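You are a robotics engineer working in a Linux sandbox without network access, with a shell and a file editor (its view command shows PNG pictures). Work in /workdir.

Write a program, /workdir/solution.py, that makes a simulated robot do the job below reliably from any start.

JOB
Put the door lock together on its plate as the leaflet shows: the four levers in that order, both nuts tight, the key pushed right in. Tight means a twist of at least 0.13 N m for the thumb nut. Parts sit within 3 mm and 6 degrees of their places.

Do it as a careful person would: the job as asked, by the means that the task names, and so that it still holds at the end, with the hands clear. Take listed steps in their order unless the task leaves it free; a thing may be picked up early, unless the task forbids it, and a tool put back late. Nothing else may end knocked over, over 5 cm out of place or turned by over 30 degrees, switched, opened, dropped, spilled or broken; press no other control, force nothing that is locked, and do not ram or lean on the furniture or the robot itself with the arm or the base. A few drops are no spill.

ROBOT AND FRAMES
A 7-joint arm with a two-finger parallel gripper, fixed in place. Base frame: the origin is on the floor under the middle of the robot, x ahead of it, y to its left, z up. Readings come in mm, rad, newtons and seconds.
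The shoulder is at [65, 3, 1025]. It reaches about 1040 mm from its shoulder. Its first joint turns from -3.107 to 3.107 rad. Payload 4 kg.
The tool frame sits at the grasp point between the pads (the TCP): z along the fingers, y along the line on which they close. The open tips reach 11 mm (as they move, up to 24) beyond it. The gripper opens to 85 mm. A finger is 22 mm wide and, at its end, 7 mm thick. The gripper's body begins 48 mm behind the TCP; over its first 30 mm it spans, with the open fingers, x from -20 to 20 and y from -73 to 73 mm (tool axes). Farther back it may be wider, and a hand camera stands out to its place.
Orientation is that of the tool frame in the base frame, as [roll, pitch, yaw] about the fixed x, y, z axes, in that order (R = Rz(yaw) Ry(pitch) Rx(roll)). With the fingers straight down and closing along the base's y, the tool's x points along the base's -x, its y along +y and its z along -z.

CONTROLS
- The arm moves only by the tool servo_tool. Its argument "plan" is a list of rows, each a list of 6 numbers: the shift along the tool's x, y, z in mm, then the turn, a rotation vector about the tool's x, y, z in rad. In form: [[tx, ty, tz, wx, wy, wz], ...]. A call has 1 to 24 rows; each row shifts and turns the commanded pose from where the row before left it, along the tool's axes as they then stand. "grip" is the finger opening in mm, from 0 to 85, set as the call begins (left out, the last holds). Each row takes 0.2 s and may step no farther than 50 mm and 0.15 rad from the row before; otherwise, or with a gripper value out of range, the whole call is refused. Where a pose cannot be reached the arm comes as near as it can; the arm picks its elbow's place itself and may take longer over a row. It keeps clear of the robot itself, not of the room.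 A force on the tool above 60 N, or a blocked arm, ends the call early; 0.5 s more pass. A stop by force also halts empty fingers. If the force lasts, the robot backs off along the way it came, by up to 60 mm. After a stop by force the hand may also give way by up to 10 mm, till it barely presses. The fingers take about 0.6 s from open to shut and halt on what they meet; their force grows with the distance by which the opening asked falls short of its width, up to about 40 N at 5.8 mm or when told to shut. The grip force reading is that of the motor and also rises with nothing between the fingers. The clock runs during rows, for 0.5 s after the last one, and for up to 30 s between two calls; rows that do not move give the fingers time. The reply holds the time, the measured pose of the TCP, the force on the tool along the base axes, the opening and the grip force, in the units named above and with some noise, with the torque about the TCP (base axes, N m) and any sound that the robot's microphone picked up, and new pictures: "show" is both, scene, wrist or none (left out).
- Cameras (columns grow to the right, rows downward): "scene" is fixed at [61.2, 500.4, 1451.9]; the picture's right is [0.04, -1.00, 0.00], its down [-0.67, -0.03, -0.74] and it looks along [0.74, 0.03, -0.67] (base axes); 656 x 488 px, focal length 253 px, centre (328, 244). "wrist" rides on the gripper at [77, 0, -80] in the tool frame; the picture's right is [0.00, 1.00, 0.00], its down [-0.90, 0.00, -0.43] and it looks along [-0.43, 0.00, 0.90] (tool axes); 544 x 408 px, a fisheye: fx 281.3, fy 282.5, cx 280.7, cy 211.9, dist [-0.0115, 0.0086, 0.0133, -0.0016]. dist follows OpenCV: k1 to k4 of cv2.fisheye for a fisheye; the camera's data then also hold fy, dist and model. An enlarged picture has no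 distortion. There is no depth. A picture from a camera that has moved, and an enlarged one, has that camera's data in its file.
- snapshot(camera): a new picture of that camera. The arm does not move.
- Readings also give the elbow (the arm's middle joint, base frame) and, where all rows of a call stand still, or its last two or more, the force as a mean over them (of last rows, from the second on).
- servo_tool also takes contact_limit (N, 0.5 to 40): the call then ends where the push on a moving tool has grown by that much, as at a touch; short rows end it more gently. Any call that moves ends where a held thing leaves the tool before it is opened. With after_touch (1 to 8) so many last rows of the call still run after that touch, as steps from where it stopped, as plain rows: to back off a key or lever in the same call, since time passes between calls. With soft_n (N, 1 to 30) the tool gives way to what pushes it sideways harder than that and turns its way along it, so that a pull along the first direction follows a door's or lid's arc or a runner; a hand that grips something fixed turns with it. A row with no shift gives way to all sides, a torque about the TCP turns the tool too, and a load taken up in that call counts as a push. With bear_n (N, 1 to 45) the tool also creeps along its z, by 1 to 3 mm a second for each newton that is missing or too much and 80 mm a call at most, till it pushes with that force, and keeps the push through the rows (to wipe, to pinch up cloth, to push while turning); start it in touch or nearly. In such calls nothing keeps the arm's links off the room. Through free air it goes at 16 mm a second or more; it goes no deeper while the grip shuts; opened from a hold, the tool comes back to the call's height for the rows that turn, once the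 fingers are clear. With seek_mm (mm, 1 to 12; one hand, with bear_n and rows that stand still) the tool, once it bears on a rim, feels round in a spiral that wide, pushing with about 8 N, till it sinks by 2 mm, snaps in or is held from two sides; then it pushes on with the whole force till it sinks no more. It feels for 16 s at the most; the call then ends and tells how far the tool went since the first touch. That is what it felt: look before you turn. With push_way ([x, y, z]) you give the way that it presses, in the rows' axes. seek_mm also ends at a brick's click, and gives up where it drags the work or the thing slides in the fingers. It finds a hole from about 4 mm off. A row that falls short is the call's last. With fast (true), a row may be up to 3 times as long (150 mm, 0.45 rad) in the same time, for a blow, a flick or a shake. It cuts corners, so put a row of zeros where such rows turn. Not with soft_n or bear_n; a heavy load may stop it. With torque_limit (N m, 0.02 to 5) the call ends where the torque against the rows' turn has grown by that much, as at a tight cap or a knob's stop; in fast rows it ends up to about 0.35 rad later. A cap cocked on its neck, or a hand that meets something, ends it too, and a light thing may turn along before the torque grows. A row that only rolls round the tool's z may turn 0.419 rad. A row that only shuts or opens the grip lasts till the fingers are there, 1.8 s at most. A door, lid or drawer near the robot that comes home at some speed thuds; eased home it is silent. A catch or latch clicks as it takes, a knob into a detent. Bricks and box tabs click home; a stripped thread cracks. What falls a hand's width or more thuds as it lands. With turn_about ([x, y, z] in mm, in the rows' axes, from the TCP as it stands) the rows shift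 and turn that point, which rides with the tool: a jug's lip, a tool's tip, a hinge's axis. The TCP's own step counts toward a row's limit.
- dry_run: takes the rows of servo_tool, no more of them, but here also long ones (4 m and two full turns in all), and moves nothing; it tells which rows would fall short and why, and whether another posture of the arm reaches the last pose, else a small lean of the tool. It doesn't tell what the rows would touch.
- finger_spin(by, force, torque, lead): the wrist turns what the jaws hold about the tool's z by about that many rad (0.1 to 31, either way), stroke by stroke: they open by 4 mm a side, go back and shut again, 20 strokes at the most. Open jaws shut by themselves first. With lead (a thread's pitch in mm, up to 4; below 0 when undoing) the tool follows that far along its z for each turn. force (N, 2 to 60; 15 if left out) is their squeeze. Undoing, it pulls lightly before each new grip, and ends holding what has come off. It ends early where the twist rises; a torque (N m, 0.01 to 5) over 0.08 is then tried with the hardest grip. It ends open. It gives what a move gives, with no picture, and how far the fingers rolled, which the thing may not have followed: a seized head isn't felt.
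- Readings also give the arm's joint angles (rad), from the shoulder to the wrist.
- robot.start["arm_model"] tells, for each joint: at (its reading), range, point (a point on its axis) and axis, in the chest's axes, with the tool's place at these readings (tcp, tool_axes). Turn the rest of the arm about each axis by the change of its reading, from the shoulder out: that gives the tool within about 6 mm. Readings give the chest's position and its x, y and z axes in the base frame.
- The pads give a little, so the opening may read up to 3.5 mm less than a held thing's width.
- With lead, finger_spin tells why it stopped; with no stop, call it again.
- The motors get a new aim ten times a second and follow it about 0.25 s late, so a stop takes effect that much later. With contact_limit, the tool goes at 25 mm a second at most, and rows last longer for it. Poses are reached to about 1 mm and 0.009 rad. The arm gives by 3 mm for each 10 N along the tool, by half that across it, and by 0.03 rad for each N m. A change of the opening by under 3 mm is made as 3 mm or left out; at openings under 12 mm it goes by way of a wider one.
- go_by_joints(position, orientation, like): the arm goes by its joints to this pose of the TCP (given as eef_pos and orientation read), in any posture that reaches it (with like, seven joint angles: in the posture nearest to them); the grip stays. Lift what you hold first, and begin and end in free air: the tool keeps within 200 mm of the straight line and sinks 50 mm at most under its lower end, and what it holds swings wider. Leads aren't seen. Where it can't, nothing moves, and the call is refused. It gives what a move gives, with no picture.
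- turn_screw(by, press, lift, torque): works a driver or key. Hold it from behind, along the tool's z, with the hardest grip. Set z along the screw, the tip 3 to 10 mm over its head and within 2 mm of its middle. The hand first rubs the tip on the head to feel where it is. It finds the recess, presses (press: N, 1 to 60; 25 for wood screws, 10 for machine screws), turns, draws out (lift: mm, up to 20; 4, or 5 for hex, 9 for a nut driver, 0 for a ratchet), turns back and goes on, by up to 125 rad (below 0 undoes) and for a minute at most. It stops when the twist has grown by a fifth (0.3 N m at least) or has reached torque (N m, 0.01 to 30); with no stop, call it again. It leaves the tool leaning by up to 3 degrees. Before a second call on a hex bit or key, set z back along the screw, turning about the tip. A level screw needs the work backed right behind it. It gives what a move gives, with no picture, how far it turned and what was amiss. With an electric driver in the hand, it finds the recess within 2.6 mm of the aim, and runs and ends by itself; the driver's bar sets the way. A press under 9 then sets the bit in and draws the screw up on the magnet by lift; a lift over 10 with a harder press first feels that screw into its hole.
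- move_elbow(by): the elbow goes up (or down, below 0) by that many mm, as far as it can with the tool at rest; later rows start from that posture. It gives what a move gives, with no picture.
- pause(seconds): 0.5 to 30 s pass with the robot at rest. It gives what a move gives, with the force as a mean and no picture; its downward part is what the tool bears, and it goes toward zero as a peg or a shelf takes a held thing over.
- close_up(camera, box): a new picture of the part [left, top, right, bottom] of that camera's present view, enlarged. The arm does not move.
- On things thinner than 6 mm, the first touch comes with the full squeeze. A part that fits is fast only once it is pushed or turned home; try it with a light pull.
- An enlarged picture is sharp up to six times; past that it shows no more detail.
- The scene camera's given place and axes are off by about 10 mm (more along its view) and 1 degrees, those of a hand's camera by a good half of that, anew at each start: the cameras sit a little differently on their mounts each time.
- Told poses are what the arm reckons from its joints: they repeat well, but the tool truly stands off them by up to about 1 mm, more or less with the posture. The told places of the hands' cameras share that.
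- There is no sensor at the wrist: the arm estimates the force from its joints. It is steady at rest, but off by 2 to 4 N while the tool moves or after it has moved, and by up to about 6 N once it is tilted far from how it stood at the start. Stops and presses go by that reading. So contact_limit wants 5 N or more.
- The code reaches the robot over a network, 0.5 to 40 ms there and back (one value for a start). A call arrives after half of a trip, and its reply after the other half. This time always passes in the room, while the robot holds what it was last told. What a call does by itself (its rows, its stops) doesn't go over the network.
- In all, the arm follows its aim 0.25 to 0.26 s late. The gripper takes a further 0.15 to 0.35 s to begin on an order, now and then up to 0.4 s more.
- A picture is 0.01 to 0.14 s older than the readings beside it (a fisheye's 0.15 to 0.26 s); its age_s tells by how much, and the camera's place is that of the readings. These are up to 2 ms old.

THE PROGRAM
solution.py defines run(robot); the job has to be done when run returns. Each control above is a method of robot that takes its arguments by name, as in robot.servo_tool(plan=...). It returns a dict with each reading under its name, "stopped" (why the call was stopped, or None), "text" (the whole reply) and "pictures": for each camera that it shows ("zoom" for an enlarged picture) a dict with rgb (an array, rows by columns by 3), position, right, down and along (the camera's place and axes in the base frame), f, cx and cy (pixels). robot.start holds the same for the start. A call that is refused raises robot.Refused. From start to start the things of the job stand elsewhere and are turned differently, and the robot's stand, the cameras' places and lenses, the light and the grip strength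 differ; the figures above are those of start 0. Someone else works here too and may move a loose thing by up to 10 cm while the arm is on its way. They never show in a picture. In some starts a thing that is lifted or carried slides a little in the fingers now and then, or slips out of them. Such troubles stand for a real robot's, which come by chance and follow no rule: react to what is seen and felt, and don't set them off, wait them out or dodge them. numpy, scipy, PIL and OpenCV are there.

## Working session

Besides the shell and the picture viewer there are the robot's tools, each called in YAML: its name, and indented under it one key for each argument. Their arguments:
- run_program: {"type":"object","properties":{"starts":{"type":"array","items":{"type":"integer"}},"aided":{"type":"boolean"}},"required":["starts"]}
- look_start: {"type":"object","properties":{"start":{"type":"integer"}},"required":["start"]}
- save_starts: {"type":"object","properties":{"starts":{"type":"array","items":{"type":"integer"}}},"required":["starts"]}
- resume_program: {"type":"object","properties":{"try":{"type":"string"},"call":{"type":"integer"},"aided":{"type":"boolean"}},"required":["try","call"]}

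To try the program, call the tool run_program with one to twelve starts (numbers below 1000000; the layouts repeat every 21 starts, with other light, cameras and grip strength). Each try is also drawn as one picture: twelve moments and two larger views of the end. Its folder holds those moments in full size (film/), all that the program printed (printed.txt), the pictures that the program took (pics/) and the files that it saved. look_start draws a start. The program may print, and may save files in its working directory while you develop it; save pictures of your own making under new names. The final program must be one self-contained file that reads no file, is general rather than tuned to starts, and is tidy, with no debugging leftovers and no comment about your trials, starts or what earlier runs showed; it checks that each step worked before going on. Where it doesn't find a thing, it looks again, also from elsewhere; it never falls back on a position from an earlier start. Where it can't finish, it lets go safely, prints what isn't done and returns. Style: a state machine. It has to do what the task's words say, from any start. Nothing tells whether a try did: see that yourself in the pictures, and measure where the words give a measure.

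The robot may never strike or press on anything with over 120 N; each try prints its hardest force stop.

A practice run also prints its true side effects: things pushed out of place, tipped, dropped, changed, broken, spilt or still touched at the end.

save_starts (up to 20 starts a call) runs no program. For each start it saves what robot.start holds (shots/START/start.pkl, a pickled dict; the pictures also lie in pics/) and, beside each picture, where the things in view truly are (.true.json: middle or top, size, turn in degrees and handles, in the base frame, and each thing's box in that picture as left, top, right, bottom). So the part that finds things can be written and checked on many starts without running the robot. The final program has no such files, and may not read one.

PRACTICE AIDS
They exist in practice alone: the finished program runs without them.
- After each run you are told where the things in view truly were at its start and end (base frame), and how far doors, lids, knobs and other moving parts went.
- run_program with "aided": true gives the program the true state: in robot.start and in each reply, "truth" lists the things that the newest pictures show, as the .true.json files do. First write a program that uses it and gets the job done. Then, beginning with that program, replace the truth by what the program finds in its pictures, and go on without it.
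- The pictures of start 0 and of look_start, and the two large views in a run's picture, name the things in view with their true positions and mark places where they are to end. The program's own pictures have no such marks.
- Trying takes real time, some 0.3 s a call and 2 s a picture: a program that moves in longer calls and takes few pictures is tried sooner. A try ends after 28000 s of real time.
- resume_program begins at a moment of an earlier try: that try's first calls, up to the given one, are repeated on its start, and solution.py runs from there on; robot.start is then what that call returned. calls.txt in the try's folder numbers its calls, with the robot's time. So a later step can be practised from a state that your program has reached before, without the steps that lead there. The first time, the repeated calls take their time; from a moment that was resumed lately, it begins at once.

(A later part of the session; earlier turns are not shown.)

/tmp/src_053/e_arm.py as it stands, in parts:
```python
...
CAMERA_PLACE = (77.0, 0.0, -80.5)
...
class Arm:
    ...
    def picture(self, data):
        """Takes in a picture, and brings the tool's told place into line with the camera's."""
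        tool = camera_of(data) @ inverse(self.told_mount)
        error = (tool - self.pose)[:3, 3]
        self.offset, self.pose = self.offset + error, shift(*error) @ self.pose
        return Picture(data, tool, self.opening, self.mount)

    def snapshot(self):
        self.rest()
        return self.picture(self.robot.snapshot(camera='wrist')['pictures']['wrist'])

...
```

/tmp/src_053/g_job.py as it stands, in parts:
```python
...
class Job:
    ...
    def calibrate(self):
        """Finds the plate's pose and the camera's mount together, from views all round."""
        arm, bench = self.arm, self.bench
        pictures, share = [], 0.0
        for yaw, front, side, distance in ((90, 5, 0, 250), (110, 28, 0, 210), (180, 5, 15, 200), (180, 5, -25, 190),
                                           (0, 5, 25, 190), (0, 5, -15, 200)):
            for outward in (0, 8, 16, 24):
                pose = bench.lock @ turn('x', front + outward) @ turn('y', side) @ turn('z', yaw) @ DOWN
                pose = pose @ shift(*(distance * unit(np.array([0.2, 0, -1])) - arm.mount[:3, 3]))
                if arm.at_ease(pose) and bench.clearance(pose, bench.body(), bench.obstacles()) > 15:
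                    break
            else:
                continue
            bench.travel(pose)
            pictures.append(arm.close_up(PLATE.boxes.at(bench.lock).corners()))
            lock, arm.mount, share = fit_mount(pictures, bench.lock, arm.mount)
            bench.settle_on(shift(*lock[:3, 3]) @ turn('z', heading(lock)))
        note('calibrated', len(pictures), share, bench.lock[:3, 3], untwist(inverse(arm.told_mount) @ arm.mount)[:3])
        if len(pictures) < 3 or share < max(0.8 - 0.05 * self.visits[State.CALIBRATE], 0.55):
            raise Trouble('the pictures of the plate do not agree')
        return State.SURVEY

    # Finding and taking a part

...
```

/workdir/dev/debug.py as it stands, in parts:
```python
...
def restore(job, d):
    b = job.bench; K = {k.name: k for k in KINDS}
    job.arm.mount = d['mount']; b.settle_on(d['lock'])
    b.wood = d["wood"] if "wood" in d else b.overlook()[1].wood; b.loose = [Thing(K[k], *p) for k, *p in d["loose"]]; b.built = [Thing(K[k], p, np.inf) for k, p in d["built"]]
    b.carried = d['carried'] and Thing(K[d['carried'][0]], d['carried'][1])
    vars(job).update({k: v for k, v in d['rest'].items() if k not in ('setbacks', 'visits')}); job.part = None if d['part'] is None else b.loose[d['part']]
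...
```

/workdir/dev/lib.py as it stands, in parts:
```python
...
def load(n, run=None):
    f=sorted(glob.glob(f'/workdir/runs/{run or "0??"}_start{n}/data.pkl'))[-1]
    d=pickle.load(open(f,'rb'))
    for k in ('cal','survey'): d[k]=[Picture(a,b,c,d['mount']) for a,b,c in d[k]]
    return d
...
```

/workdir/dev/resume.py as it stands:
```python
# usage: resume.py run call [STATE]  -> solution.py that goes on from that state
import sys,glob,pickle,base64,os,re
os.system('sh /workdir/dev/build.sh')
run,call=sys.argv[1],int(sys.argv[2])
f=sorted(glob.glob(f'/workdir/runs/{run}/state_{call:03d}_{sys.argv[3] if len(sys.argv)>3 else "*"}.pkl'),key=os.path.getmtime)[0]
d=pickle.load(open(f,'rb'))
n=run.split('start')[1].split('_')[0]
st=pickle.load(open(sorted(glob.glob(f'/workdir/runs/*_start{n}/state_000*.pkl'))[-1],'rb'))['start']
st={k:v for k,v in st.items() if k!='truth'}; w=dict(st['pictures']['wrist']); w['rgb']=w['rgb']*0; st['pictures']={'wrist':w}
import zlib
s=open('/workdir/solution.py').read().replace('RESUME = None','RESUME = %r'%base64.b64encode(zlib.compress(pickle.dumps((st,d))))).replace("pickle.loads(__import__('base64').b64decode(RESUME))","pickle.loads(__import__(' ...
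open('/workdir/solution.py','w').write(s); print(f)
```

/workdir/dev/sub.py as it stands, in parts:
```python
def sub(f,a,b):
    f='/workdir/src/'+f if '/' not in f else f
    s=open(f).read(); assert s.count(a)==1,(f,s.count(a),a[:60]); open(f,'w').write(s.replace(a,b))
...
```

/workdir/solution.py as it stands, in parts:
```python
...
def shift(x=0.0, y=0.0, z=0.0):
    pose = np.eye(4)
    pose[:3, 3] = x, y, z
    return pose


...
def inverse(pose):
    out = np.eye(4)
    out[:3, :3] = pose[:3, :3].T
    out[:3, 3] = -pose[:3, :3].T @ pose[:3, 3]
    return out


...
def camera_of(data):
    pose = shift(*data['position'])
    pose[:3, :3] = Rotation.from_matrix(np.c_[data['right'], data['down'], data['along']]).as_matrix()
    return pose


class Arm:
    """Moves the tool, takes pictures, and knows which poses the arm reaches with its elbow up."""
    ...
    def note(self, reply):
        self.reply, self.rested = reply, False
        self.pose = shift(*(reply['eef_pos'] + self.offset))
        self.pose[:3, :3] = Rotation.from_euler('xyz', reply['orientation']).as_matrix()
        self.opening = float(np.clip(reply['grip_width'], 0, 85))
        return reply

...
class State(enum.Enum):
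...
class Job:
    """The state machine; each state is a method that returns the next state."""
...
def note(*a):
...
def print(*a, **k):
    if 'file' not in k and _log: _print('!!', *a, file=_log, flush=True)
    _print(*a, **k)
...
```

```bash
cd /workdir && cat dev/lib.py | head -40; cat > /tmp/t1.py <<'E'
import os,glob,pickle,numpy as np
os.environ['OFFLINE']='1'
exec(open('/workdir/solution.py').read())
for f in sorted(glob.glob('/workdir/runs/05[03]*/state_000_*.pkl')):
    d=pickle.load(open(f,'rb')); s=d['start']
    P=shift(*s['eef_pos']); P[:3,:3]=Rotation.from_euler('xyz',s['orientation']).as_matrix()
    m=inverse(P)@camera_of(s['pictures']['wrist'])
    print(f.split('/')[3], m[:3,3], np.array(s['eef_pos']))
E
python3 /tmp/t1.py; sed -n 105,125p runs/053_start47/calls.txt | cut -c1-200
```

```text
import glob, pickle, sys, json, os
for _f in sorted(glob.glob('/workdir/src/[a-z]_*.py')): exec(compile(open(_f).read(), _f, 'exec'))
np.set_printoptions(precision=2, suppress=True, linewidth=170)
class Fake:
    def __init__(s, n): s.start = pickle.load(open(f'/workdir/shots/{n}/start.pkl', 'rb'))
def tile(ims, cols, out='/workdir/dev/t1.png'):
    W=max(i.shape[1] for i in ims); H=max(i.shape[0] for i in ims)
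    ims=[cv2.copyMakeBorder(i,0,H-i.shape[0],0,W-i.shape[1],cv2.BORDER_CONSTANT) for i in ims]
    while len(ims)%cols: ims.append(np.zeros_like(ims[0]))
    cv2.imwrite(out,np.vstack([np.hstack(ims[i:i+cols]) for i in range(0,len(ims),cols)]))
def overlay(pic, items=(), text='', gamma=1.0):
    im=(255*(pic.rgb[:,:,::-1]/255.)**gamma).astype(np.uint8).copy()
    for it in items:
        shape,pose=it[:2]; col=it[2] if len(it)>2 else (0,0,255)
        pts,_,_,o=pic.edges_of(shape,pose,Boxes())
        for q,k in zip(pic.project(carry(pose,pts)),o): cv2.circle(im,(int(q[0]*16),int(q[1]*16)),14,col if k else (255,255,0),-1,cv2.LINE_AA,4)
    cv2.putText(im,text,(4,16),0,.5,(255,255,255),1,cv2.LINE_AA)
    return im
def load(n, run=None):
    f=sorted(glob.glob(f'/workdir/runs/{run or "0??"}_start{n}/data.pkl'))[-1]
    d=pickle.load(open(f,'rb'))
    for k in ('cal','survey'): d[k]=[Picture(a,b,c,d['mount']) for a,b,c in d[k]]
    return d
def note(*a): print(*[round(float(x), 2) if isinstance(x, (float, np.floating)) else x for x in a])
def keep(*a): pass
def truth(*a): return ''
KIND={k.name:k for k in KINDS}
def kept(f):
    tag,k,ps,pose=pickle.load(open(f,'rb')); return tag,KIND.get(k),[Picture(*p) for p in ps],pose
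050_start29 [ 77.74   0.68 -80.55] [ 342.4  307.6 1056. ]
050_start30 [ 77.5   0.4 -80.5] [ 402.6  282.3 1001.1]
050_start31 [ 77.3    0.88 -80.4 ] [ 428.3  167.3 1085.9]
050_start32 [ 76.5   1.3 -80.7] [ 457.3   47.2 1095. ]
050_start34 [ 76.54   1.1  -80.65] [  84.   451.8 1048.6]
050_start35 [ 76.4   -0.72 -80.3 ] [ 439.4  136.4 1017.4]
050_start36 [ 76.8   0.9 -80.4] [ 360.3  285.7 1090.5]
050_start37 [ 76.6   0.8 -80.8] [  87.4  365.7 1076.7]
050_start38 [ 76.5    0.73 -80.6 ] [ 344.1  304.9 1098.5]
050_start39 [ 76.74  -0.99 -80.56] [ 459.6  -19.4 1084.5]
050_start40 [ 77.8   0.3 -80.5] [ 179.7  423.4 1005.7]
050_start54 [ 76.8   -1.22 -80.9 ] [  72.5  369.  1091.6]
053_start31 [ 77.3    0.88 -80.4 ] [ 428.3  167.3 1085.9]
053_start38 [ 76.5    0.73 -80.6 ] [ 344.1  304.9 1098.5]
053_start42 [ 75.9    0.41 -80.5 ] [ 484.4  -31.3 1075.3]
053_start43 [ 78.     0.31 -80.8 ] [  42.5  373.4 1087. ]
053_start44 [ 76.5   -1.08 -80.6 ] [ 155.7  432.6 1046.2]
053_start45 [ 78.1    0.69 -80.5 ] [121.9 443.3 999.6]
053_start46 [ 77.9   -0.88 -80.6 ] [ 103.5  448.2 1055.3]
053_start47 [ 74.5    0.41 -78.2 ] [ 463.8 -283.3 1028.6]
053_start48 [ 77.3   -0.99 -80.7 ] [  27.2  449.9 1041. ]
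053_start49 [ 77.44   0.51 -80.65] [ 510.3   48.2 1044.9]
053_start50 [ 77.2   -0.88 -80.5 ] [ 459.9   -7.4 1040.6]
053_start51 [ 77.5   -0.47 -80.5 ] [ -13.3  376.1 1064.3]
105 167.3 s pause
106 170.0 s servo_tool
107 170.0 s close_up
108 170.2 s snapshot
109 172.8 s servo_tool
110 178.2 s servo_tool
111 182.5 s servo_tool
112 184.8 s servo_tool
113 184.9 s close_up
114 187.0 s servo_tool
115 188.5 s pause
116 190.4 s servo_tool
117 192.3 s servo_tool
118 194.2 s servo_tool
119 196.1 s servo_tool
120 198.2 s servo_tool
121 200.3 s servo_tool
122 203.7 s servo_tool
123 205.4 s move_elbow
124 206.9 s pause
125 212.3 s servo_tool
```

View /workdir/runs/053_start47/film.png

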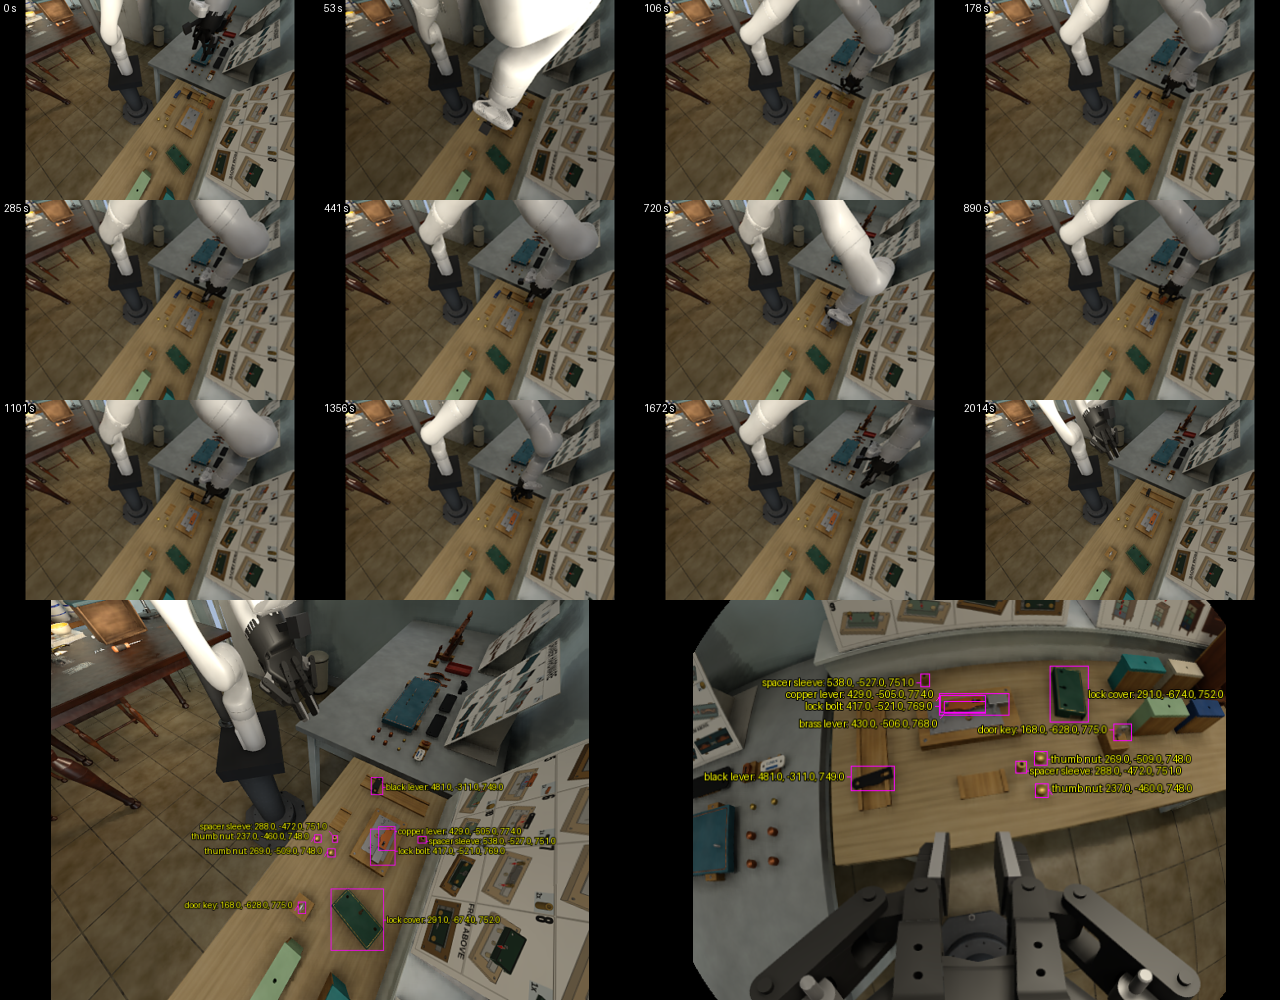

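```bash
cd /workdir && cat > /tmp/t1.py <<'E'
import os,glob,pickle,numpy as np
os.environ['OFFLINE']='1'
exec(open('/workdir/solution.py').read())
def show(name,s):
    P=shift(*s['eef_pos']); P[:3,:3]=Rotation.from_euler('xyz',s['orientation']).as_matrix()
    m=inverse(P)@camera_of(s['pictures']['wrist'])
    print(name, m[:3,3], Rotation.from_matrix(m[:3,:3]).as_euler('xyz',degrees=True), np.array(s['eef_pos']), np.array(s['orientation']), s['time'], np.array(s['joint angles']))
for f in sorted(glob.glob('/workdir/runs/*start5/state_000_*.pkl')+glob.glob('/workdir/runs/*start26/state_000_*.pkl')+glob.glob('/workdir/runs/053_start4[678]/state_000_*.pkl')):
    d=pickle.load(open(f,'rb')); show(f.split('/')[3], d['start'])
for n in (5,26):
    f=f'/workdir/shots/{n}/start.pkl'
    if os.path.exists(f): show(n,pickle.load(open(f,'rb')))
s=pickle.load(open(glob.glob('/workdir/runs/053_start47/state_000_*.pkl')[0],'rb'))['start']
print(s['text'][:1500]); print({k:v for k,v in s['pictures']['wrist'].items() if k!='rgb'})
E
python3 /tmp/t1.py; ls runs/053_start47/pics | head; ls shots
```

```text
022_start5 [ 76.7  -0.6 -80.6] [-25.58   0.12  89.99] [ 218.1 -405.1 1082.4] [3.14 0.   3.14] 0.0 [-0.94  0.3   0.37  1.4  -0.11  1.46 -1.83]
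034_start5 [ 76.7  -0.6 -80.6] [-25.58   0.12  89.99] [ 218.1 -405.1 1082.4] [3.14 0.   3.14] 0.0 [-0.94  0.3   0.37  1.4  -0.11  1.46 -1.83]
037_start5 [ 76.7  -0.6 -80.6] [-25.58   0.12  89.99] [ 218.1 -405.1 1082.4] [3.14 0.   3.14] 0.0 [-0.94  0.3   0.37  1.4  -0.11  1.46 -1.83]
049_start26 [ 76.4   0.4 -80.4] [-25.46  -0.02  90.01] [ 462.1  -82.1 1062.3] [-3.14  0.   -3.14] 0.0 [ 0.21  0.26  0.55  1.54 -0.14  1.39 -2.79]
053_start46 [ 77.9   -0.88 -80.6 ] [-25.55  -0.04  89.94] [ 103.5  448.2 1055.3] [ 3.14  0.   -3.14] 0.0 [ 1.48  0.34  0.01  1.41 -0.    1.39  1.67]
053_start47 [ 74.5    0.41 -78.2 ] [-25.58  -0.06  89.94] [ 463.8 -283.3 1028.6] [-3.14  0.    3.14] 0.0 [-0.31  0.48  0.49  1.33 -0.22  1.38 -2.34]
053_start48 [ 77.3   -0.99 -80.7 ] [-25.49   0.01  90.13] [  27.2  449.9 1041. ] [ 3.14  0.   -3.14] 0.0 [ 1.63  0.35 -0.01  1.44  0.01  1.35  1.5 ]
5 [ 76.7  -0.6 -80.6] [-25.58   0.12  89.99] [ 218.1 -405.1 1082.4] [3.14 0.   3.14] 0.0 [-0.94  0.3   0.37  1.4  -0.11  1.46 -1.83]
time: 0.0
eef_pos: [463.8, -283.3, 1028.6]
orientation: [-3.141, 0.0, 3.141]
contact_force: [0.0, 0.0, 0.0]
torque: [0.0, 0.0, 0.0]
grip_width: 85.2
grip_force: 0.0
joint angles: [-0.314, 0.476, 0.492, 1.335, -0.222, 1.384, -2.34]
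elbow: [244.1, -66.0, 1397.0]
chest position: [-0.0, 0.1, 1024.6]
chest axes: [[1.0, -0.0002, 0.0], [0.0002, 1.0, 0.0], [0.0, 0.0, 1.0]]
{'position': array([ 389.3, -282.8, 1106.8]), 'right': array([-0.,  1., -0.]), 'down': array([0.9 , 0.  , 0.43]), 'along': array([ 0.43, -0.  , -0.9 ]), 'f': 281.3, 'cx': 280.7, 'cy': 211.9, 'fy': 282.5, 'dist': array([-0.01,  0.01,  0.01, -0.  ]), 'model': 'fisheye', 'age_s': 0.209}
000_scene.json
000_scene.png
000_wrist.json
000_wrist.png
006_wrist.json
006_wrist.png
007_zoom.json
007_zoom.png
010_zoom.json
010_zoom.png
0
1
10
11
12
13
14
15
16
17
18
19
2
3
4
5
6
7
8
9
```

```bash
cd /workdir && cat dev/inject.sh dev/build.sh; sh dev/build.sh; cat >> solution.py <<'E'

_pic = Arm.picture
def _picture(self, data):
    raw = shift(*self.reply['eef_pos']); raw[:3, :3] = Rotation.from_euler('xyz', self.reply['orientation']).as_matrix()
    note('RAW', json.dumps([raw.tolist(), camera_of(data).tolist(), list(map(float, self.reply['joint angles']))]))
    return _pic(self, data)
import json
Arm.picture = _picture
Job.locate = lambda self: State.DONE
E
```

```text
# inject.sh "python dict expression" ["flip set" [stop after]]
sh /workdir/dev/build.sh && python3 - "$1" "${2:-set()}" "${3:-99}" <<'PY'
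import sys
s=open('/workdir/solution.py').read().replace('INJECT = {}','INJECT = '+sys.argv[1]).replace('FLIP = set()','FLIP = '+sys.argv[2]).replace('STOP_AFTER = 99','STOP_AFTER = '+sys.argv[3]); open('/workdir/solution.py','w').write(s)
PY
cd /workdir && cat src/[a-z]_*.py dev/debug.py > solution.py && OFFLINE=1 python3 solution.py
```

run_program:
  starts: [47,45,32]
  aided: true

```text
start 47: the program ran to its end; ended at 63 s after 52 calls; force stops 0; side effects: none; picture: runs/054_start47/film.png
truly, at the start (base frame, mm): lock bolt middle [562.0, -307.0, 746.0], turned -54.0 degrees; brass lever middle [548.0, -377.0, 749.0], turned -135.0 degrees; blued lever middle [401.0, -306.0, 746.0], turned -139.0 degrees; copper lever middle [592.0, -428.0, 749.0], turned -141.0 degrees; black lever middle [480.0, -335.0, 749.0], turned -132.0 degrees; spacer sleeve middle [288.0, -472.0, 751.0], turned -35.0 degrees; spacer sleeve middle [538.0, -527.0, 751.0], turned -158.0 degrees; lock cover middle [291.0, -674.0, 752.0], turned 120.0 degrees; door key middle [168.0, -628.0, 775.0], turned -135.0 degrees; thumb nut middle [237.0, -460.0, 748.0], turned 53.0 degrees; thumb nut middle [269.0, -509.0, 748.0], turned -169.0 degrees; knurled nut middle [590.0, -117.0, 749.0], turned 45.0 degrees; brass cap middle [633.0, -159.0, 746.0], turned 45.0 degrees; knurled nut middle [552.0, -78.0, 749.0], turned 45.0 degrees; leaflet middle [553.0, -638.0, 995.0], turned -135.0 degrees; name plate middle [695.0, -210.0, 750.0], turned -135.0 degrees
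truly, at the end (base frame, mm): lock bolt middle [562.0, -307.0, 746.0], turned -54.0 degrees; brass lever middle [548.0, -377.0, 749.0], turned -135.0 degrees; blued lever middle [401.0, -306.0, 746.0], turned -139.0 degrees; copper lever middle [592.0, -428.0, 749.0], turned -141.0 degrees; black lever middle [480.0, -335.0, 749.0], turned -132.0 degrees; spacer sleeve middle [288.0, -472.0, 751.0], turned -35.0 degrees; spacer sleeve middle [538.0, -527.0, 751.0], turned -158.0 degrees; lock cover middle [291.0, -674.0, 752.0], turned 120.0 degrees; door key middle [168.0, -628.0, 775.0], turned -135.0 degrees; thumb nut middle [237.0, -460.0, 748.0], turned 53.0 degrees; thumb nut middle [269.0, -509.0, 748.0], turned -169.0 degrees; brass cap middle [633.0, -159.0, 746.0], turned 45.0 degrees; name plate middle [695.0, -210.0, 750.0], turned -135.0 degrees; knurled nut middle [590.0, -117.0, 749.0], turned 45.0 degrees; knurled nut middle [552.0, -78.0, 749.0], turned 45.0 degrees; brass cap middle [675.0, -117.0, 746.0], turned 45.0 degrees

start 45: the program ran to its end; ended at 64 s after 48 calls; force stops 0; side effects: none; picture: runs/054_start45/film.png
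truly, at the start (base frame, mm): lock bolt middle [501.0, 491.0, 746.0], turned -137.0 degrees; brass lever middle [441.0, 543.0, 749.0], turned -48.0 degrees; blued lever middle [384.0, 432.0, 748.0], turned -42.0 degrees; copper lever middle [478.0, 575.0, 749.0], turned -45.0 degrees; black lever middle [405.0, 505.0, 749.0], turned -45.0 degrees; spacer sleeve middle [665.0, 467.0, 751.0], turned 91.0 degrees; spacer sleeve middle [583.0, 538.0, 751.0], turned -170.0 degrees; lock cover middle [732.0, 315.0, 752.0], turned 14.0 degrees; door key middle [698.0, 168.0, 775.0], turned -45.0 degrees; thumb nut middle [544.0, 253.0, 748.0], turned 59.0 degrees; thumb nut middle [608.0, 266.0, 748.0], turned -93.0 degrees; knurled nut middle [148.0, 552.0, 749.0], turned 135.0 degrees; knurled nut middle [106.0, 594.0, 749.0], turned 135.0 degrees; knurled nut middle [187.0, 590.0, 749.0], turned 135.0 degrees; knurled nut middle [145.0, 633.0, 749.0], turned 135.0 degrees; brass cap middle [230.0, 633.0, 746.0], turned 135.0 degrees
truly, at the end (base frame, mm): lock bolt middle [501.0, 491.0, 746.0], turned -137.0 degrees; brass lever middle [441.0, 543.0, 749.0], turned -48.0 degrees; blued lever middle [384.0, 432.0, 748.0], turned -42.0 degrees; copper lever middle [478.0, 575.0, 749.0], turned -45.0 degrees; black lever middle [405.0, 505.0, 749.0], turned -45.0 degrees; spacer sleeve middle [665.0, 467.0, 751.0], turned 91.0 degrees; spacer sleeve middle [583.0, 538.0, 751.0], turned -170.0 degrees; lock cover middle [732.0, 315.0, 752.0], turned 14.0 degrees; thumb nut middle [544.0, 253.0, 748.0], turned 59.0 degrees; thumb nut middle [608.0, 266.0, 748.0], turned -93.0 degrees; brass cap middle [230.0, 633.0, 746.0], turned 135.0 degrees; name plate middle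 [281.0, 695.0, 750.0], turned -45.0 degrees; knurled nut middle [187.0, 590.0, 749.0], turned 135.0 degrees; knurled nut middle [148.0, 552.0, 749.0], turned 135.0 degrees; brass cap middle [187.0, 675.0, 746.0], turned 135.0 degrees; knurled nut middle [145.0, 633.0, 749.0], turned 135.0 degrees

start 32: the program ran to its end; ended at 69 s after 50 calls; force stops 0; side effects: none; picture: runs/054_start32/film.png
truly, at the start (base frame, mm): lock bolt middle [360.0, 367.0, 752.0], turned 152.0 degrees; brass lever middle [388.0, 556.0, 749.0], turned -45.0 degrees; blued lever middle [291.0, 462.0, 749.0], turned -45.0 degrees; copper lever middle [465.0, 582.0, 748.0], turned -41.0 degrees; black lever middle [348.0, 494.0, 749.0], turned -40.0 degrees; spacer sleeve middle [462.0, 366.0, 751.0], turned 136.0 degrees; spacer sleeve middle [543.0, 235.0, 751.0], turned 46.0 degrees; lock cover middle [647.0, 385.0, 752.0], turned 112.0 degrees; door key middle [628.0, 168.0, 775.0], turned -45.0 degrees; thumb nut middle [485.0, 262.0, 748.0], turned 41.0 degrees; thumb nut middle [603.0, 320.0, 748.0], turned -155.0 degrees; green drawer middle [733.0, 108.0, 784.0], turned -45.0 degrees
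truly, at the end (base frame, mm): lock bolt middle [360.0, 367.0, 752.0], turned 152.0 degrees; brass lever middle [388.0, 556.0, 749.0], turned -45.0 degrees; blued lever middle [291.0, 462.0, 749.0], turned -45.0 degrees; copper lever middle [465.0, 582.0, 748.0], turned -41.0 degrees; black lever middle [348.0, 494.0, 749.0], turned -40.0 degrees; spacer sleeve middle [462.0, 366.0, 751.0], turned 136.0 degrees; spacer sleeve middle [543.0, 235.0, 751.0], turned 46.0 degrees; lock cover middle [647.0, 385.0, 752.0], turned 112.0 degrees; door key middle [628.0, 168.0, 775.0], turned -45.0 degrees; thumb nut middle [485.0, 262.0, 748.0], turned 41.0 degrees; thumb nut middle [603.0, 320.0, 748.0], turned -155.0 degrees; brass cap middle [159.0, 633.0, 746.0], turned 135.0 degrees; name plate middle [210.0, 695.0, 750.0], turned -45.0 degrees; knurled nut middle [117.0, 590.0, 749.0], turned 135.0 degrees; knurled nut middle [78.0, 552.0, 749.0], turned 135.0 degrees; brass cap middle [117.0, 675.0, 746.0], turned 135.0 degrees
```

```bash
cd /workdir && cat > /tmp/t2.py <<'E'
import json,numpy as np,glob,sys
np.set_printoptions(precision=2,suppress=True,linewidth=180)
for f in sorted(glob.glob('/workdir/runs/%s*/log.txt'%sys.argv[1])):
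    rows=[json.loads(l[4:]) for l in open(f) if l.startswith('RAW')]
    A=[];y=[];seen=[]
    print(f, [l.strip() for l in open(f) if l.startswith('calib')])
    for P,C,j in rows:
        P,C=np.array(P),np.array(C)
        if any(np.linalg.norm(P[:3,3]-s)<2 for s in seen): continue
        seen.append(P[:3,3])
        m=P[:3,:3].T@(C[:3,3]-P[:3,3]); print('  m',m,' base diff',C[:3,3]-P[:3,3]-P[:3,:3]@[77,0,-80.5], 'z',P[:3,2])
        A.append(np.c_[np.eye(3),P[:3,:3]]); y.append(C[:3,3]-P[:3,3])
    A=np.vstack(A);y=np.concatenate(y);x=np.linalg.lstsq(A,y,rcond=None)[0]; print('  b',x[:3],'m',x[3:],'res',np.std(A@x-y))
E
python3 /tmp/t2.py 054
```

```text
/workdir/runs/054_start32/log.txt ['calibrated 5 1.1 [502.28 418.48 763.15] [ -0.11  -3.07 -13.45]']
  m [ 77.69  -1.22 -79.93]  base diff [0.73 1.32 0.01] z [ 0.64  0.08 -0.76]
  m [ 77.93  -0.64 -80.88]  base diff [0.18 1.08 0.45] z [ 0.06  0.06 -1.  ]
  m [ 77.61   1.11 -80.34]  base diff [0.34 1.22 0.1 ] z [-0.13  0.24 -0.96]
  m [ 77.52   1.05 -80.84]  base diff [0.3  1.17 0.19] z [ 0.35 -0.24 -0.9 ]
  m [ 76.45  -0.63 -80.06]  base diff [-0.03  0.94 -0.11] z [-0.24  0.36 -0.9 ]
  m [ 76.51  -1.13 -80.75]  base diff [0.41 1.17 0.21] z [ 0.24 -0.13 -0.96]
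  m [ 76.44  -1.06 -80.5 ]  base diff [0.35 1.15 0.  ] z [ 0.  0. -1.]
  m [ 76.37  -0.71 -80.5 ]  base diff [0.05 0.95 0.  ] z [ 0.  0. -1.]
  m [ 76.28  -0.87 -80.76]  base diff [0.1  1.12 0.25] z [-0. -0. -1.]
  m [ 76.63  -1.1  -80.56]  base diff [0.52 1.04 0.05] z [-0.  0. -1.]
  m [ 76.31  -0.69 -80.65]  base diff [0.01 0.97 0.15] z [ 0. -0. -1.]
  b [0.24 1.13 0.43] m [ 77.04   0.06 -80.17] res 0.1534874955047788
/workdir/runs/054_start45/log.txt ['calibrated 6 1.04 [572.63 416.7  763.7 ] [-0.35  2.59 16.35]']
  m [ 77.67  -0.57 -80.13]  base diff [-0.46  0.82  0.15] z [ 0.09  0.64 -0.77]
  m [ 76.9   -1.08 -80.46]  base diff [-0.83  0.69 -0.05] z [ 0.06  0.06 -1.  ]
  m [ 77.34  -0.84 -80.41]  base diff [-0.58  0.69 -0.07] z [ 0.34  0.33 -0.88]
  m [ 77.93  -0.03 -79.97]  base diff [-0.73  0.73 -0.28] z [-0.12  0.24 -0.96]
  m [ 77.44   0.11 -80.68]  base diff [-0.26  0.42 -0.01] z [ 0.35 -0.25 -0.9 ]
  m [ 76.04   0.28 -80.41]  base diff [-0.86  0.42  0.3 ] z [-0.24  0.36 -0.9 ]
  m [ 76.38   0.28 -80.59]  base diff [-0.63  0.25 -0.11] z [ 0.24 -0.13 -0.96]
  m [ 75.95   0.14 -80.63]  base diff [-0.84  0.65  0.14] z [-0.    0.01 -1.  ]
  m [ 76.18   0.05 -80.25]  base diff [-0.62  0.54 -0.25] z [-0. -0. -1.]
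  m [ 76.15   0.18 -80.6 ]  base diff [-0.73  0.47  0.1 ] z [ 0.  0. -1.]
  m [ 76.18   0.09 -80.37]  base diff [-0.64  0.51 -0.13] z [ 0. -0. -1.]
  m [ 75.83   0.31 -80.77]  base diff [-1.04  0.61  0.27] z [ 0. -0. -1.]
  b [-0.7   0.53  0.51] m [ 76.96   0.06 -79.97] res 0.1456717593010722
/workdir/runs/054_start47/log.txt ['calibrated 5 1.08 [ 418.71 -501.86  763.63] [ -3.54   4.71 -17.01]']
  m [ 76.6   -0.72 -77.58]  base diff [ 1.7  -0.32 -2.49] z [ 0.53 -0.37 -0.76]
  m [ 76.39  -1.   -78.06]  base diff [ 0.39  1.01 -2.48] z [ 0.06 -0.05 -1.  ]
  m [ 76.81   0.85 -77.87]  base diff [ 1.1  -0.42 -2.51] z [ 0.24  0.12 -0.96]
  m [ 76.24   0.61 -78.18]  base diff [-0.62 -1.73 -1.73] z [-0.24 -0.35 -0.91]
  m [ 74.61  -0.72 -77.39]  base diff [ 3.06  1.86 -1.76] z [ 0.35  0.24 -0.9 ]
  m [ 75.01  -0.63 -78.53]  base diff [ 1.6   0.42 -2.35] z [-0.12 -0.24 -0.96]
  m [ 74.76  -1.09 -78.25]  base diff [ 2.35  0.82 -2.25] z [ 0. -0. -1.]
  m [ 74.64  -0.33 -78.05]  base diff [ 1.86  1.48 -2.45] z [-0.01  0.   -1.  ]
  m [ 74.66  -0.59 -78.15]  base diff [ 2.08  1.24 -2.35] z [ 0.  0. -1.]
  m [ 74.95  -0.64 -78.55]  base diff [ 1.9   1.02 -1.95] z [ 0. -0. -1.]
  m [ 74.75  -0.55 -77.8 ]  base diff [ 1.97  1.22 -2.7 ] z [-0.  0. -1.]
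  b [1.1  0.21 0.65] m [ 75.68   0.01 -77.49] res 0.16836862532817704
```

```bash
cd /workdir && cat > /tmp/t3.py <<'E'
import json,numpy as np,glob,sys
from scipy.spatial.transform import Rotation
np.set_printoptions(precision=3,suppress=True,linewidth=180)
for f in sorted(glob.glob('/workdir/runs/054*/log.txt')):
    rows=[json.loads(l[4:]) for l in open(f) if l.startswith('RAW')]
    dp=[];dr=[];rel=[]
    for (P,C,j),(P2,C2,j2) in zip(rows,rows[1:]):
        P,C,P2,C2=map(np.array,(P,C,P2,C2))
        if np.allclose(P,P2): dp.append(C2[:3,3]-C[:3,3])
    print(f,'same-pose camera diffs',len(dp),np.std(dp,0)/1.414)
    print(np.array(dp)[:6])
E
python3 /tmp/t3.py; cat runs/054_start47/pics/007_zoom.json; grep -n "offset\|told_mount\|CAMERA_PLACE" src/*.py dev/debug.py dev/resume.py | cut -c1-170
```

```text
/workdir/runs/054_start32/log.txt same-pose camera diffs 17 [0.    0.    0.024]
[[ 0.   0.   0. ]
 [ 0.   0.   0. ]
 [ 0.   0.  -0.1]
 [ 0.   0.   0. ]
 [ 0.   0.   0. ]
 [ 0.   0.   0. ]]
/workdir/runs/054_start45/log.txt same-pose camera diffs 15 [0.    0.    0.031]
[[ 0.   0.   0. ]
 [ 0.   0.   0. ]
 [ 0.   0.  -0.1]
 [ 0.   0.   0. ]
 [ 0.   0.   0. ]
 [ 0.   0.   0. ]]
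/workdir/runs/054_start47/log.txt same-pose camera diffs 20 [0.015 0.015 0.015]
[[ 0.   0.   0. ]
 [ 0.1  0.   0. ]
 [ 0.   0.   0. ]
 [ 0.   0.   0. ]
 [ 0.  -0.1  0. ]
 [ 0.   0.   0. ]]
{"position": [345.5, -199.9, 1153.3], "right": [-0.5749, -0.8182, -0.0005], "down": [-0.791, 0.5559, -0.2554], "along": [0.2093, -0.1465, -0.9668], "f": 708.8, "cx": -82.0, "cy": 513.3, "age_s": 0.206}src/a_geometry.py:147:        offset = np.einsum('ijk,jkl->ijl', self.centres[:, None] - other.centres, other.axes)
src/a_geometry.py:148:        rough = np.linalg.norm(np.maximum(np.abs(offset) - other.halves, 0), axis=2)
src/a_geometry.py:166:        offset = np.einsum('ijk,jkl->ijl', points[:, None] - self.centres, self.axes)
src/a_geometry.py:167:        under = (np.abs(offset[..., :2]) < self.halves[:, :2]).all(2) & (self.tops < points[:, 2:] + 1)
src/c_vision.py:63:        offset = steps[best + 2] + 0.25 * np.clip((before - after) / np.minimum(before - 2 * peak + after, -1e-6), -2, 2)
src/c_vision.py:64:        return offset, peaks[rows, best] & (peak > 3.0)
src/c_vision.py:134:                offset, found = picture.nearest_edges(pixels, normals, max(1.5, span * scale))
src/c_vision.py:135:                matches.append((index, points, pixels + offset[:, None] * normals, normals / scale))
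src/c_vision.py:169:        return [first] + [shift(*offset) @ first for offset in x[6:].reshape(-1, 3)], mount
src/d_parts.py:15:def pinches(cost, frames, width, face, lowest, tilts=TILTS, offsets=(0,), quarters=(0, 2)):
src/d_parts.py:28:        for (rank, low), offset in itertools.product(enumerate(lowest), offsets):
src/d_parts.py:31:            aside = offset - x[level].sum() / max(level.sum(), 1)
src/d_parts.py:34:            grasps += [Grasp(cost + abs(tilt) / 10 + rank / 2 + abs(offset) / 6 + 50 / area, frame @ pose, width)
src/d_parts.py:156:    grasps = pinches(0, facing(0, 0, 11, ALL_ROUND), 14, (3, 11), (7, 3, 12), offsets=(0, 7, -7, 13, -13), quarters=[0])
src/d_parts.py:164:    grasps = pinches(0, facing(0, 0, 6.75, ALL_ROUND), 19, (3, 6.75), (2.5, 5), offsets=(0, 6, -6))
src/e_arm.py:4:CAMERA_PLACE = (77.0, 0.0, -80.5)
src/e_arm.py:21:        self.robot, self.lens, self.offset = robot, robot.start['pictures']['wrist'], np.zeros(3)
src/e_arm.py:23:        self.told_mount = self.mount = inverse(self.pose) @ camera_of(self.lens)
src/e_arm.py:24:        self.told_mount[:3, 3] = CAMERA_PLACE
src/e_arm.py:40:        self.pose = shift(*(reply['eef_pos'] + self.offset))
src/e_arm.py:132:        tool = camera_of(data) @ inverse(self.told_mount)
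src/e_arm.py:134:        self.offset, self.pose = self.offset + error, shift(*error) @ self.pose
src/g_job.py:98:        note('calibrated', len(pictures), share, bench.lock[:3, 3], untwist(inverse(arm.told_mount) @ arm.mount)[:3])
dev/debug.py:13:        if _log: pickle.dump(dict(state=a[1], call=_calls[0], lock=b.lock, mount=job.arm.mount, told=job.arm.told_mount, start={k: v for k, v in _start[0]
```

```bash
cd /workdir && cat > /tmp/e1.py <<'E'
exec(open('/workdir/dev/sub.py').read())
sub('src/e_arm.py', "CAMERA_PLACE = (77.0, 0.0, -80.5)\n", "")
sub('src/e_arm.py', "        self.told_mount[:3, 3] = CAMERA_PLACE\n", "")
sub('src/e_arm.py', '''    def snapshot(self):''', '''    def true_up(self, pictures, offsets):
        """Splits the offsets between the told places of camera and tool into a level one and one that belongs to the mount."""
        rows = np.concatenate([np.c_[np.eye(3, 2), picture.tool[:3, :3]] for picture in pictures])
        error = shift(*np.linalg.lstsq(rows, np.ravel(offsets), rcond=None)[0][2:])
        self.told_mount, self.mount = error @ self.told_mount, error @ self.mount
        self.snapshot()

    def snapshot(self):''')
sub('src/g_job.py', "        pictures, share = [], 0.0\n", "        pictures, offsets, share = [], [], 0.0\n")
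sub('src/g_job.py', "            lock, arm.mount, share = fit_mount", "            offsets.append(arm.offset)\n            lock, arm.mount, share = fit_mount")
sub('src/g_job.py', "do not agree')\n", "do not agree')\n        arm.true_up(pictures, offsets)\n        note('told', arm.told_mount[:3, 3], arm.offset)\n")
sub('dev/debug.py', "job.arm.mount = d['mount'];", "job.arm.mount = d['mount']; job.arm.told_mount = d['told'];")
E
cat dev/sub.py; python3 /tmp/e1.py; sh dev/build.sh; python3 dev/brief.py '053_start51' | cut -c1-200 | tail -30; grep -n -A60 '== LOCATE key' runs/053_start51/log.txt | cut -c1-170 | grep -v '^[0-9]*-==' | head -70
```

```text
def sub(f,a,b):
    f='/workdir/src/'+f if '/' not in f else f
    s=open(f).read(); assert s.count(a)==1,(f,s.count(a),a[:60]); open(f,'w').write(s.replace(a,b))
def between(f,a,b,new):
    f='/workdir/src/'+f if '/' not in f else f
    s=open(f).read(); i=s.index(a); j=s.index(b,i+1) if b else len(s); open(f,'w').write(s[:i]+new+s[j:])
## 053_start51 FINISH  t=1474 call 601 cpu 128
   ALIGN cover c351 |   stopped: servo_tool stopped in row 6: the held thing left the tool; the commanded pose is now the measured one
   ALIGN cover c351 | !! align: stopped in row 6: the held thing left the tool; the commanded pose is now the measured one
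   INSERT key c528 | !! insert: the key does not go in
   INSERT key c539 | !! insert: the key does not go in
   CHECK key c557 | !! check: the key does not sit right
   LOCATE key c561 | measure key 0.42 [ -0.4 -16.2   3.1   4.9   3.    0.9] 3 True T:OFF d=[-3.4 -4.4  3.1] tilt=5/5 yaw+0
   LOCATE key c561 | !! locate: the key is no longer in its place
271:== LOCATE key t=1302 call 507 cpu 115
272-measure key 0.66 [265.5 -84.8 -21.2  -0.4   0.2  -0.8] 2 True T:ok d=[-0.7 -1.   0.1] tilt=0/0 yaw+0
273-bow [265.75 -72.44 -22.71] -0.81 False
274-last look 0.76 [-0.23 -0.05 -0.02  0.    0.   -0.  ]
275-plan 0.54 False
277-grasp [  0.    0.   69.9 180.    0.    0. ] 3.4 15.4
278-last look 0.77 [-0.71  0.18  0.01  0.    0.   -0.  ]
279-at grasp [ 0.04  0.08 -0.2  -0.    0.   -0.  ] [-0.5, -1.0, 0.1]
280-gripped 4.0 40.9 [-0.5, -1.0, -0.5]
282-held 0.97 [ 0.05 -0.19 -1.68 -0.6   1.51 -0.24] T:ok d=[-0.8 -0.5  1.2] tilt=1/0 yaw+0
283-plate 1.04 [-0.31 -0.67 -0.06 -0.    0.   -0.1 ]
285-  stopped: servo_tool stopped in row 11: the force on the tool changed by as much as was asked; the commanded pose now lies on the row's line, as far along as the too
286-inserted True 2.0 [  0.13   0.1  -15.85] [0.1, -0.2, -0.9] misfit 0.55 15.92
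287-!! insert: the key does not go in
290-held 1.02 [ 0.34 -0.05  0.17  0.1  -0.72 -0.01] T:ok d=[-0.  -1.3  0.4] tilt=0/1 yaw+0
291-plate 1.08 [-0.06 -0.54 -0.14 -0.    0.   -0.05]
293-  stopped: servo_tool stopped in row 11: the force on the tool changed by as much as was asked; the commanded pose now lies on the row's line, as far along as the too
294-inserted True 2.0 [ -0.35   0.15 -15.95] [-1.3, 0.0, -0.8] misfit 0.33 15.98
295-!! insert: the key does not go in
298-held 0.99 [ 0.01  0.04 -0.17 -0.14  0.1   0.01] T:ok d=[-0.3 -0.7  0.8] tilt=0/1 yaw+0
299-plate 1.03 [-0.23 -0.84 -0.05 -0.    0.   -0.07]
301-inserted False 2.0 [-0.    0.02 -0.46] [0.1, -1.7, -1.3] misfit 0.04 0.46
303-press -0.18 [-1.0, -3.5, 7.5]
306-measure key 0.74 [ -0.2 -12.8   0.3   3.6   2.9  -0.7] 2 True T:ok d=[-0.6 -1.6  0.4] tilt=4/5 yaw+0
307-bow [ 2.48 -4.35 -1.35] -0.65 True
308-!! check: the key does not sit right
309:== LOCATE key t=1406 call 561 cpu 125
310-measure key 0.42 [ -0.4 -16.2   3.1   4.9   3.    0.9] 3 True T:OFF d=[-3.4 -4.4  3.1] tilt=5/5 yaw+0
311-!! locate: the key is no longer in its place
313-measure key 0.77 [ -0.8 -12.3   0.7   4.4   3.3  -0.2] 2 True T:ok d=[-0.7 -1.3  0.6] tilt=5/5 yaw+0
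314:== LOCATE key t=1422 call 572 cpu 126
315-measure key 0.71 [ -0.4 -12.5   0.1   3.8   3.1  -0.3] 3 True T:ok d=[-0.4 -1.4  0.2] tilt=4/5 yaw+0
316-bow [ 2.57 -4.15 -1.57] -0.27 True
317-last look 0.6 [-0.11  0.04 -0.03  0.    0.   -0.01]
318-plan 0.69 False
320-grasp [  0.    0.   69.9 180.    0.    0. ] 3.4 15.4
321-last look 0.72 [-0.48  0.17  0.01  0.   -0.    0.  ]
322-at grasp [-0.07 -0.21  0.5   0.   -0.   -0.  ] [-1.3, -1.1, -2.3]
323-gripped 4.0 40.4 [-1.3, -1.1, -2.2]
325-press -1.68 [-3.5, -0.6, 5.1]
328-measure key 0.74 [  1.1 -12.7  -0.   -0.7  -0.2  -0.3] 2 True T:ok d=[-1.  -1.4  0.3] tilt=0/0 yaw+0
329-bow [ 0.87 -0.04 -1.53] -0.29 True
331-!! The lock is assembled.
```

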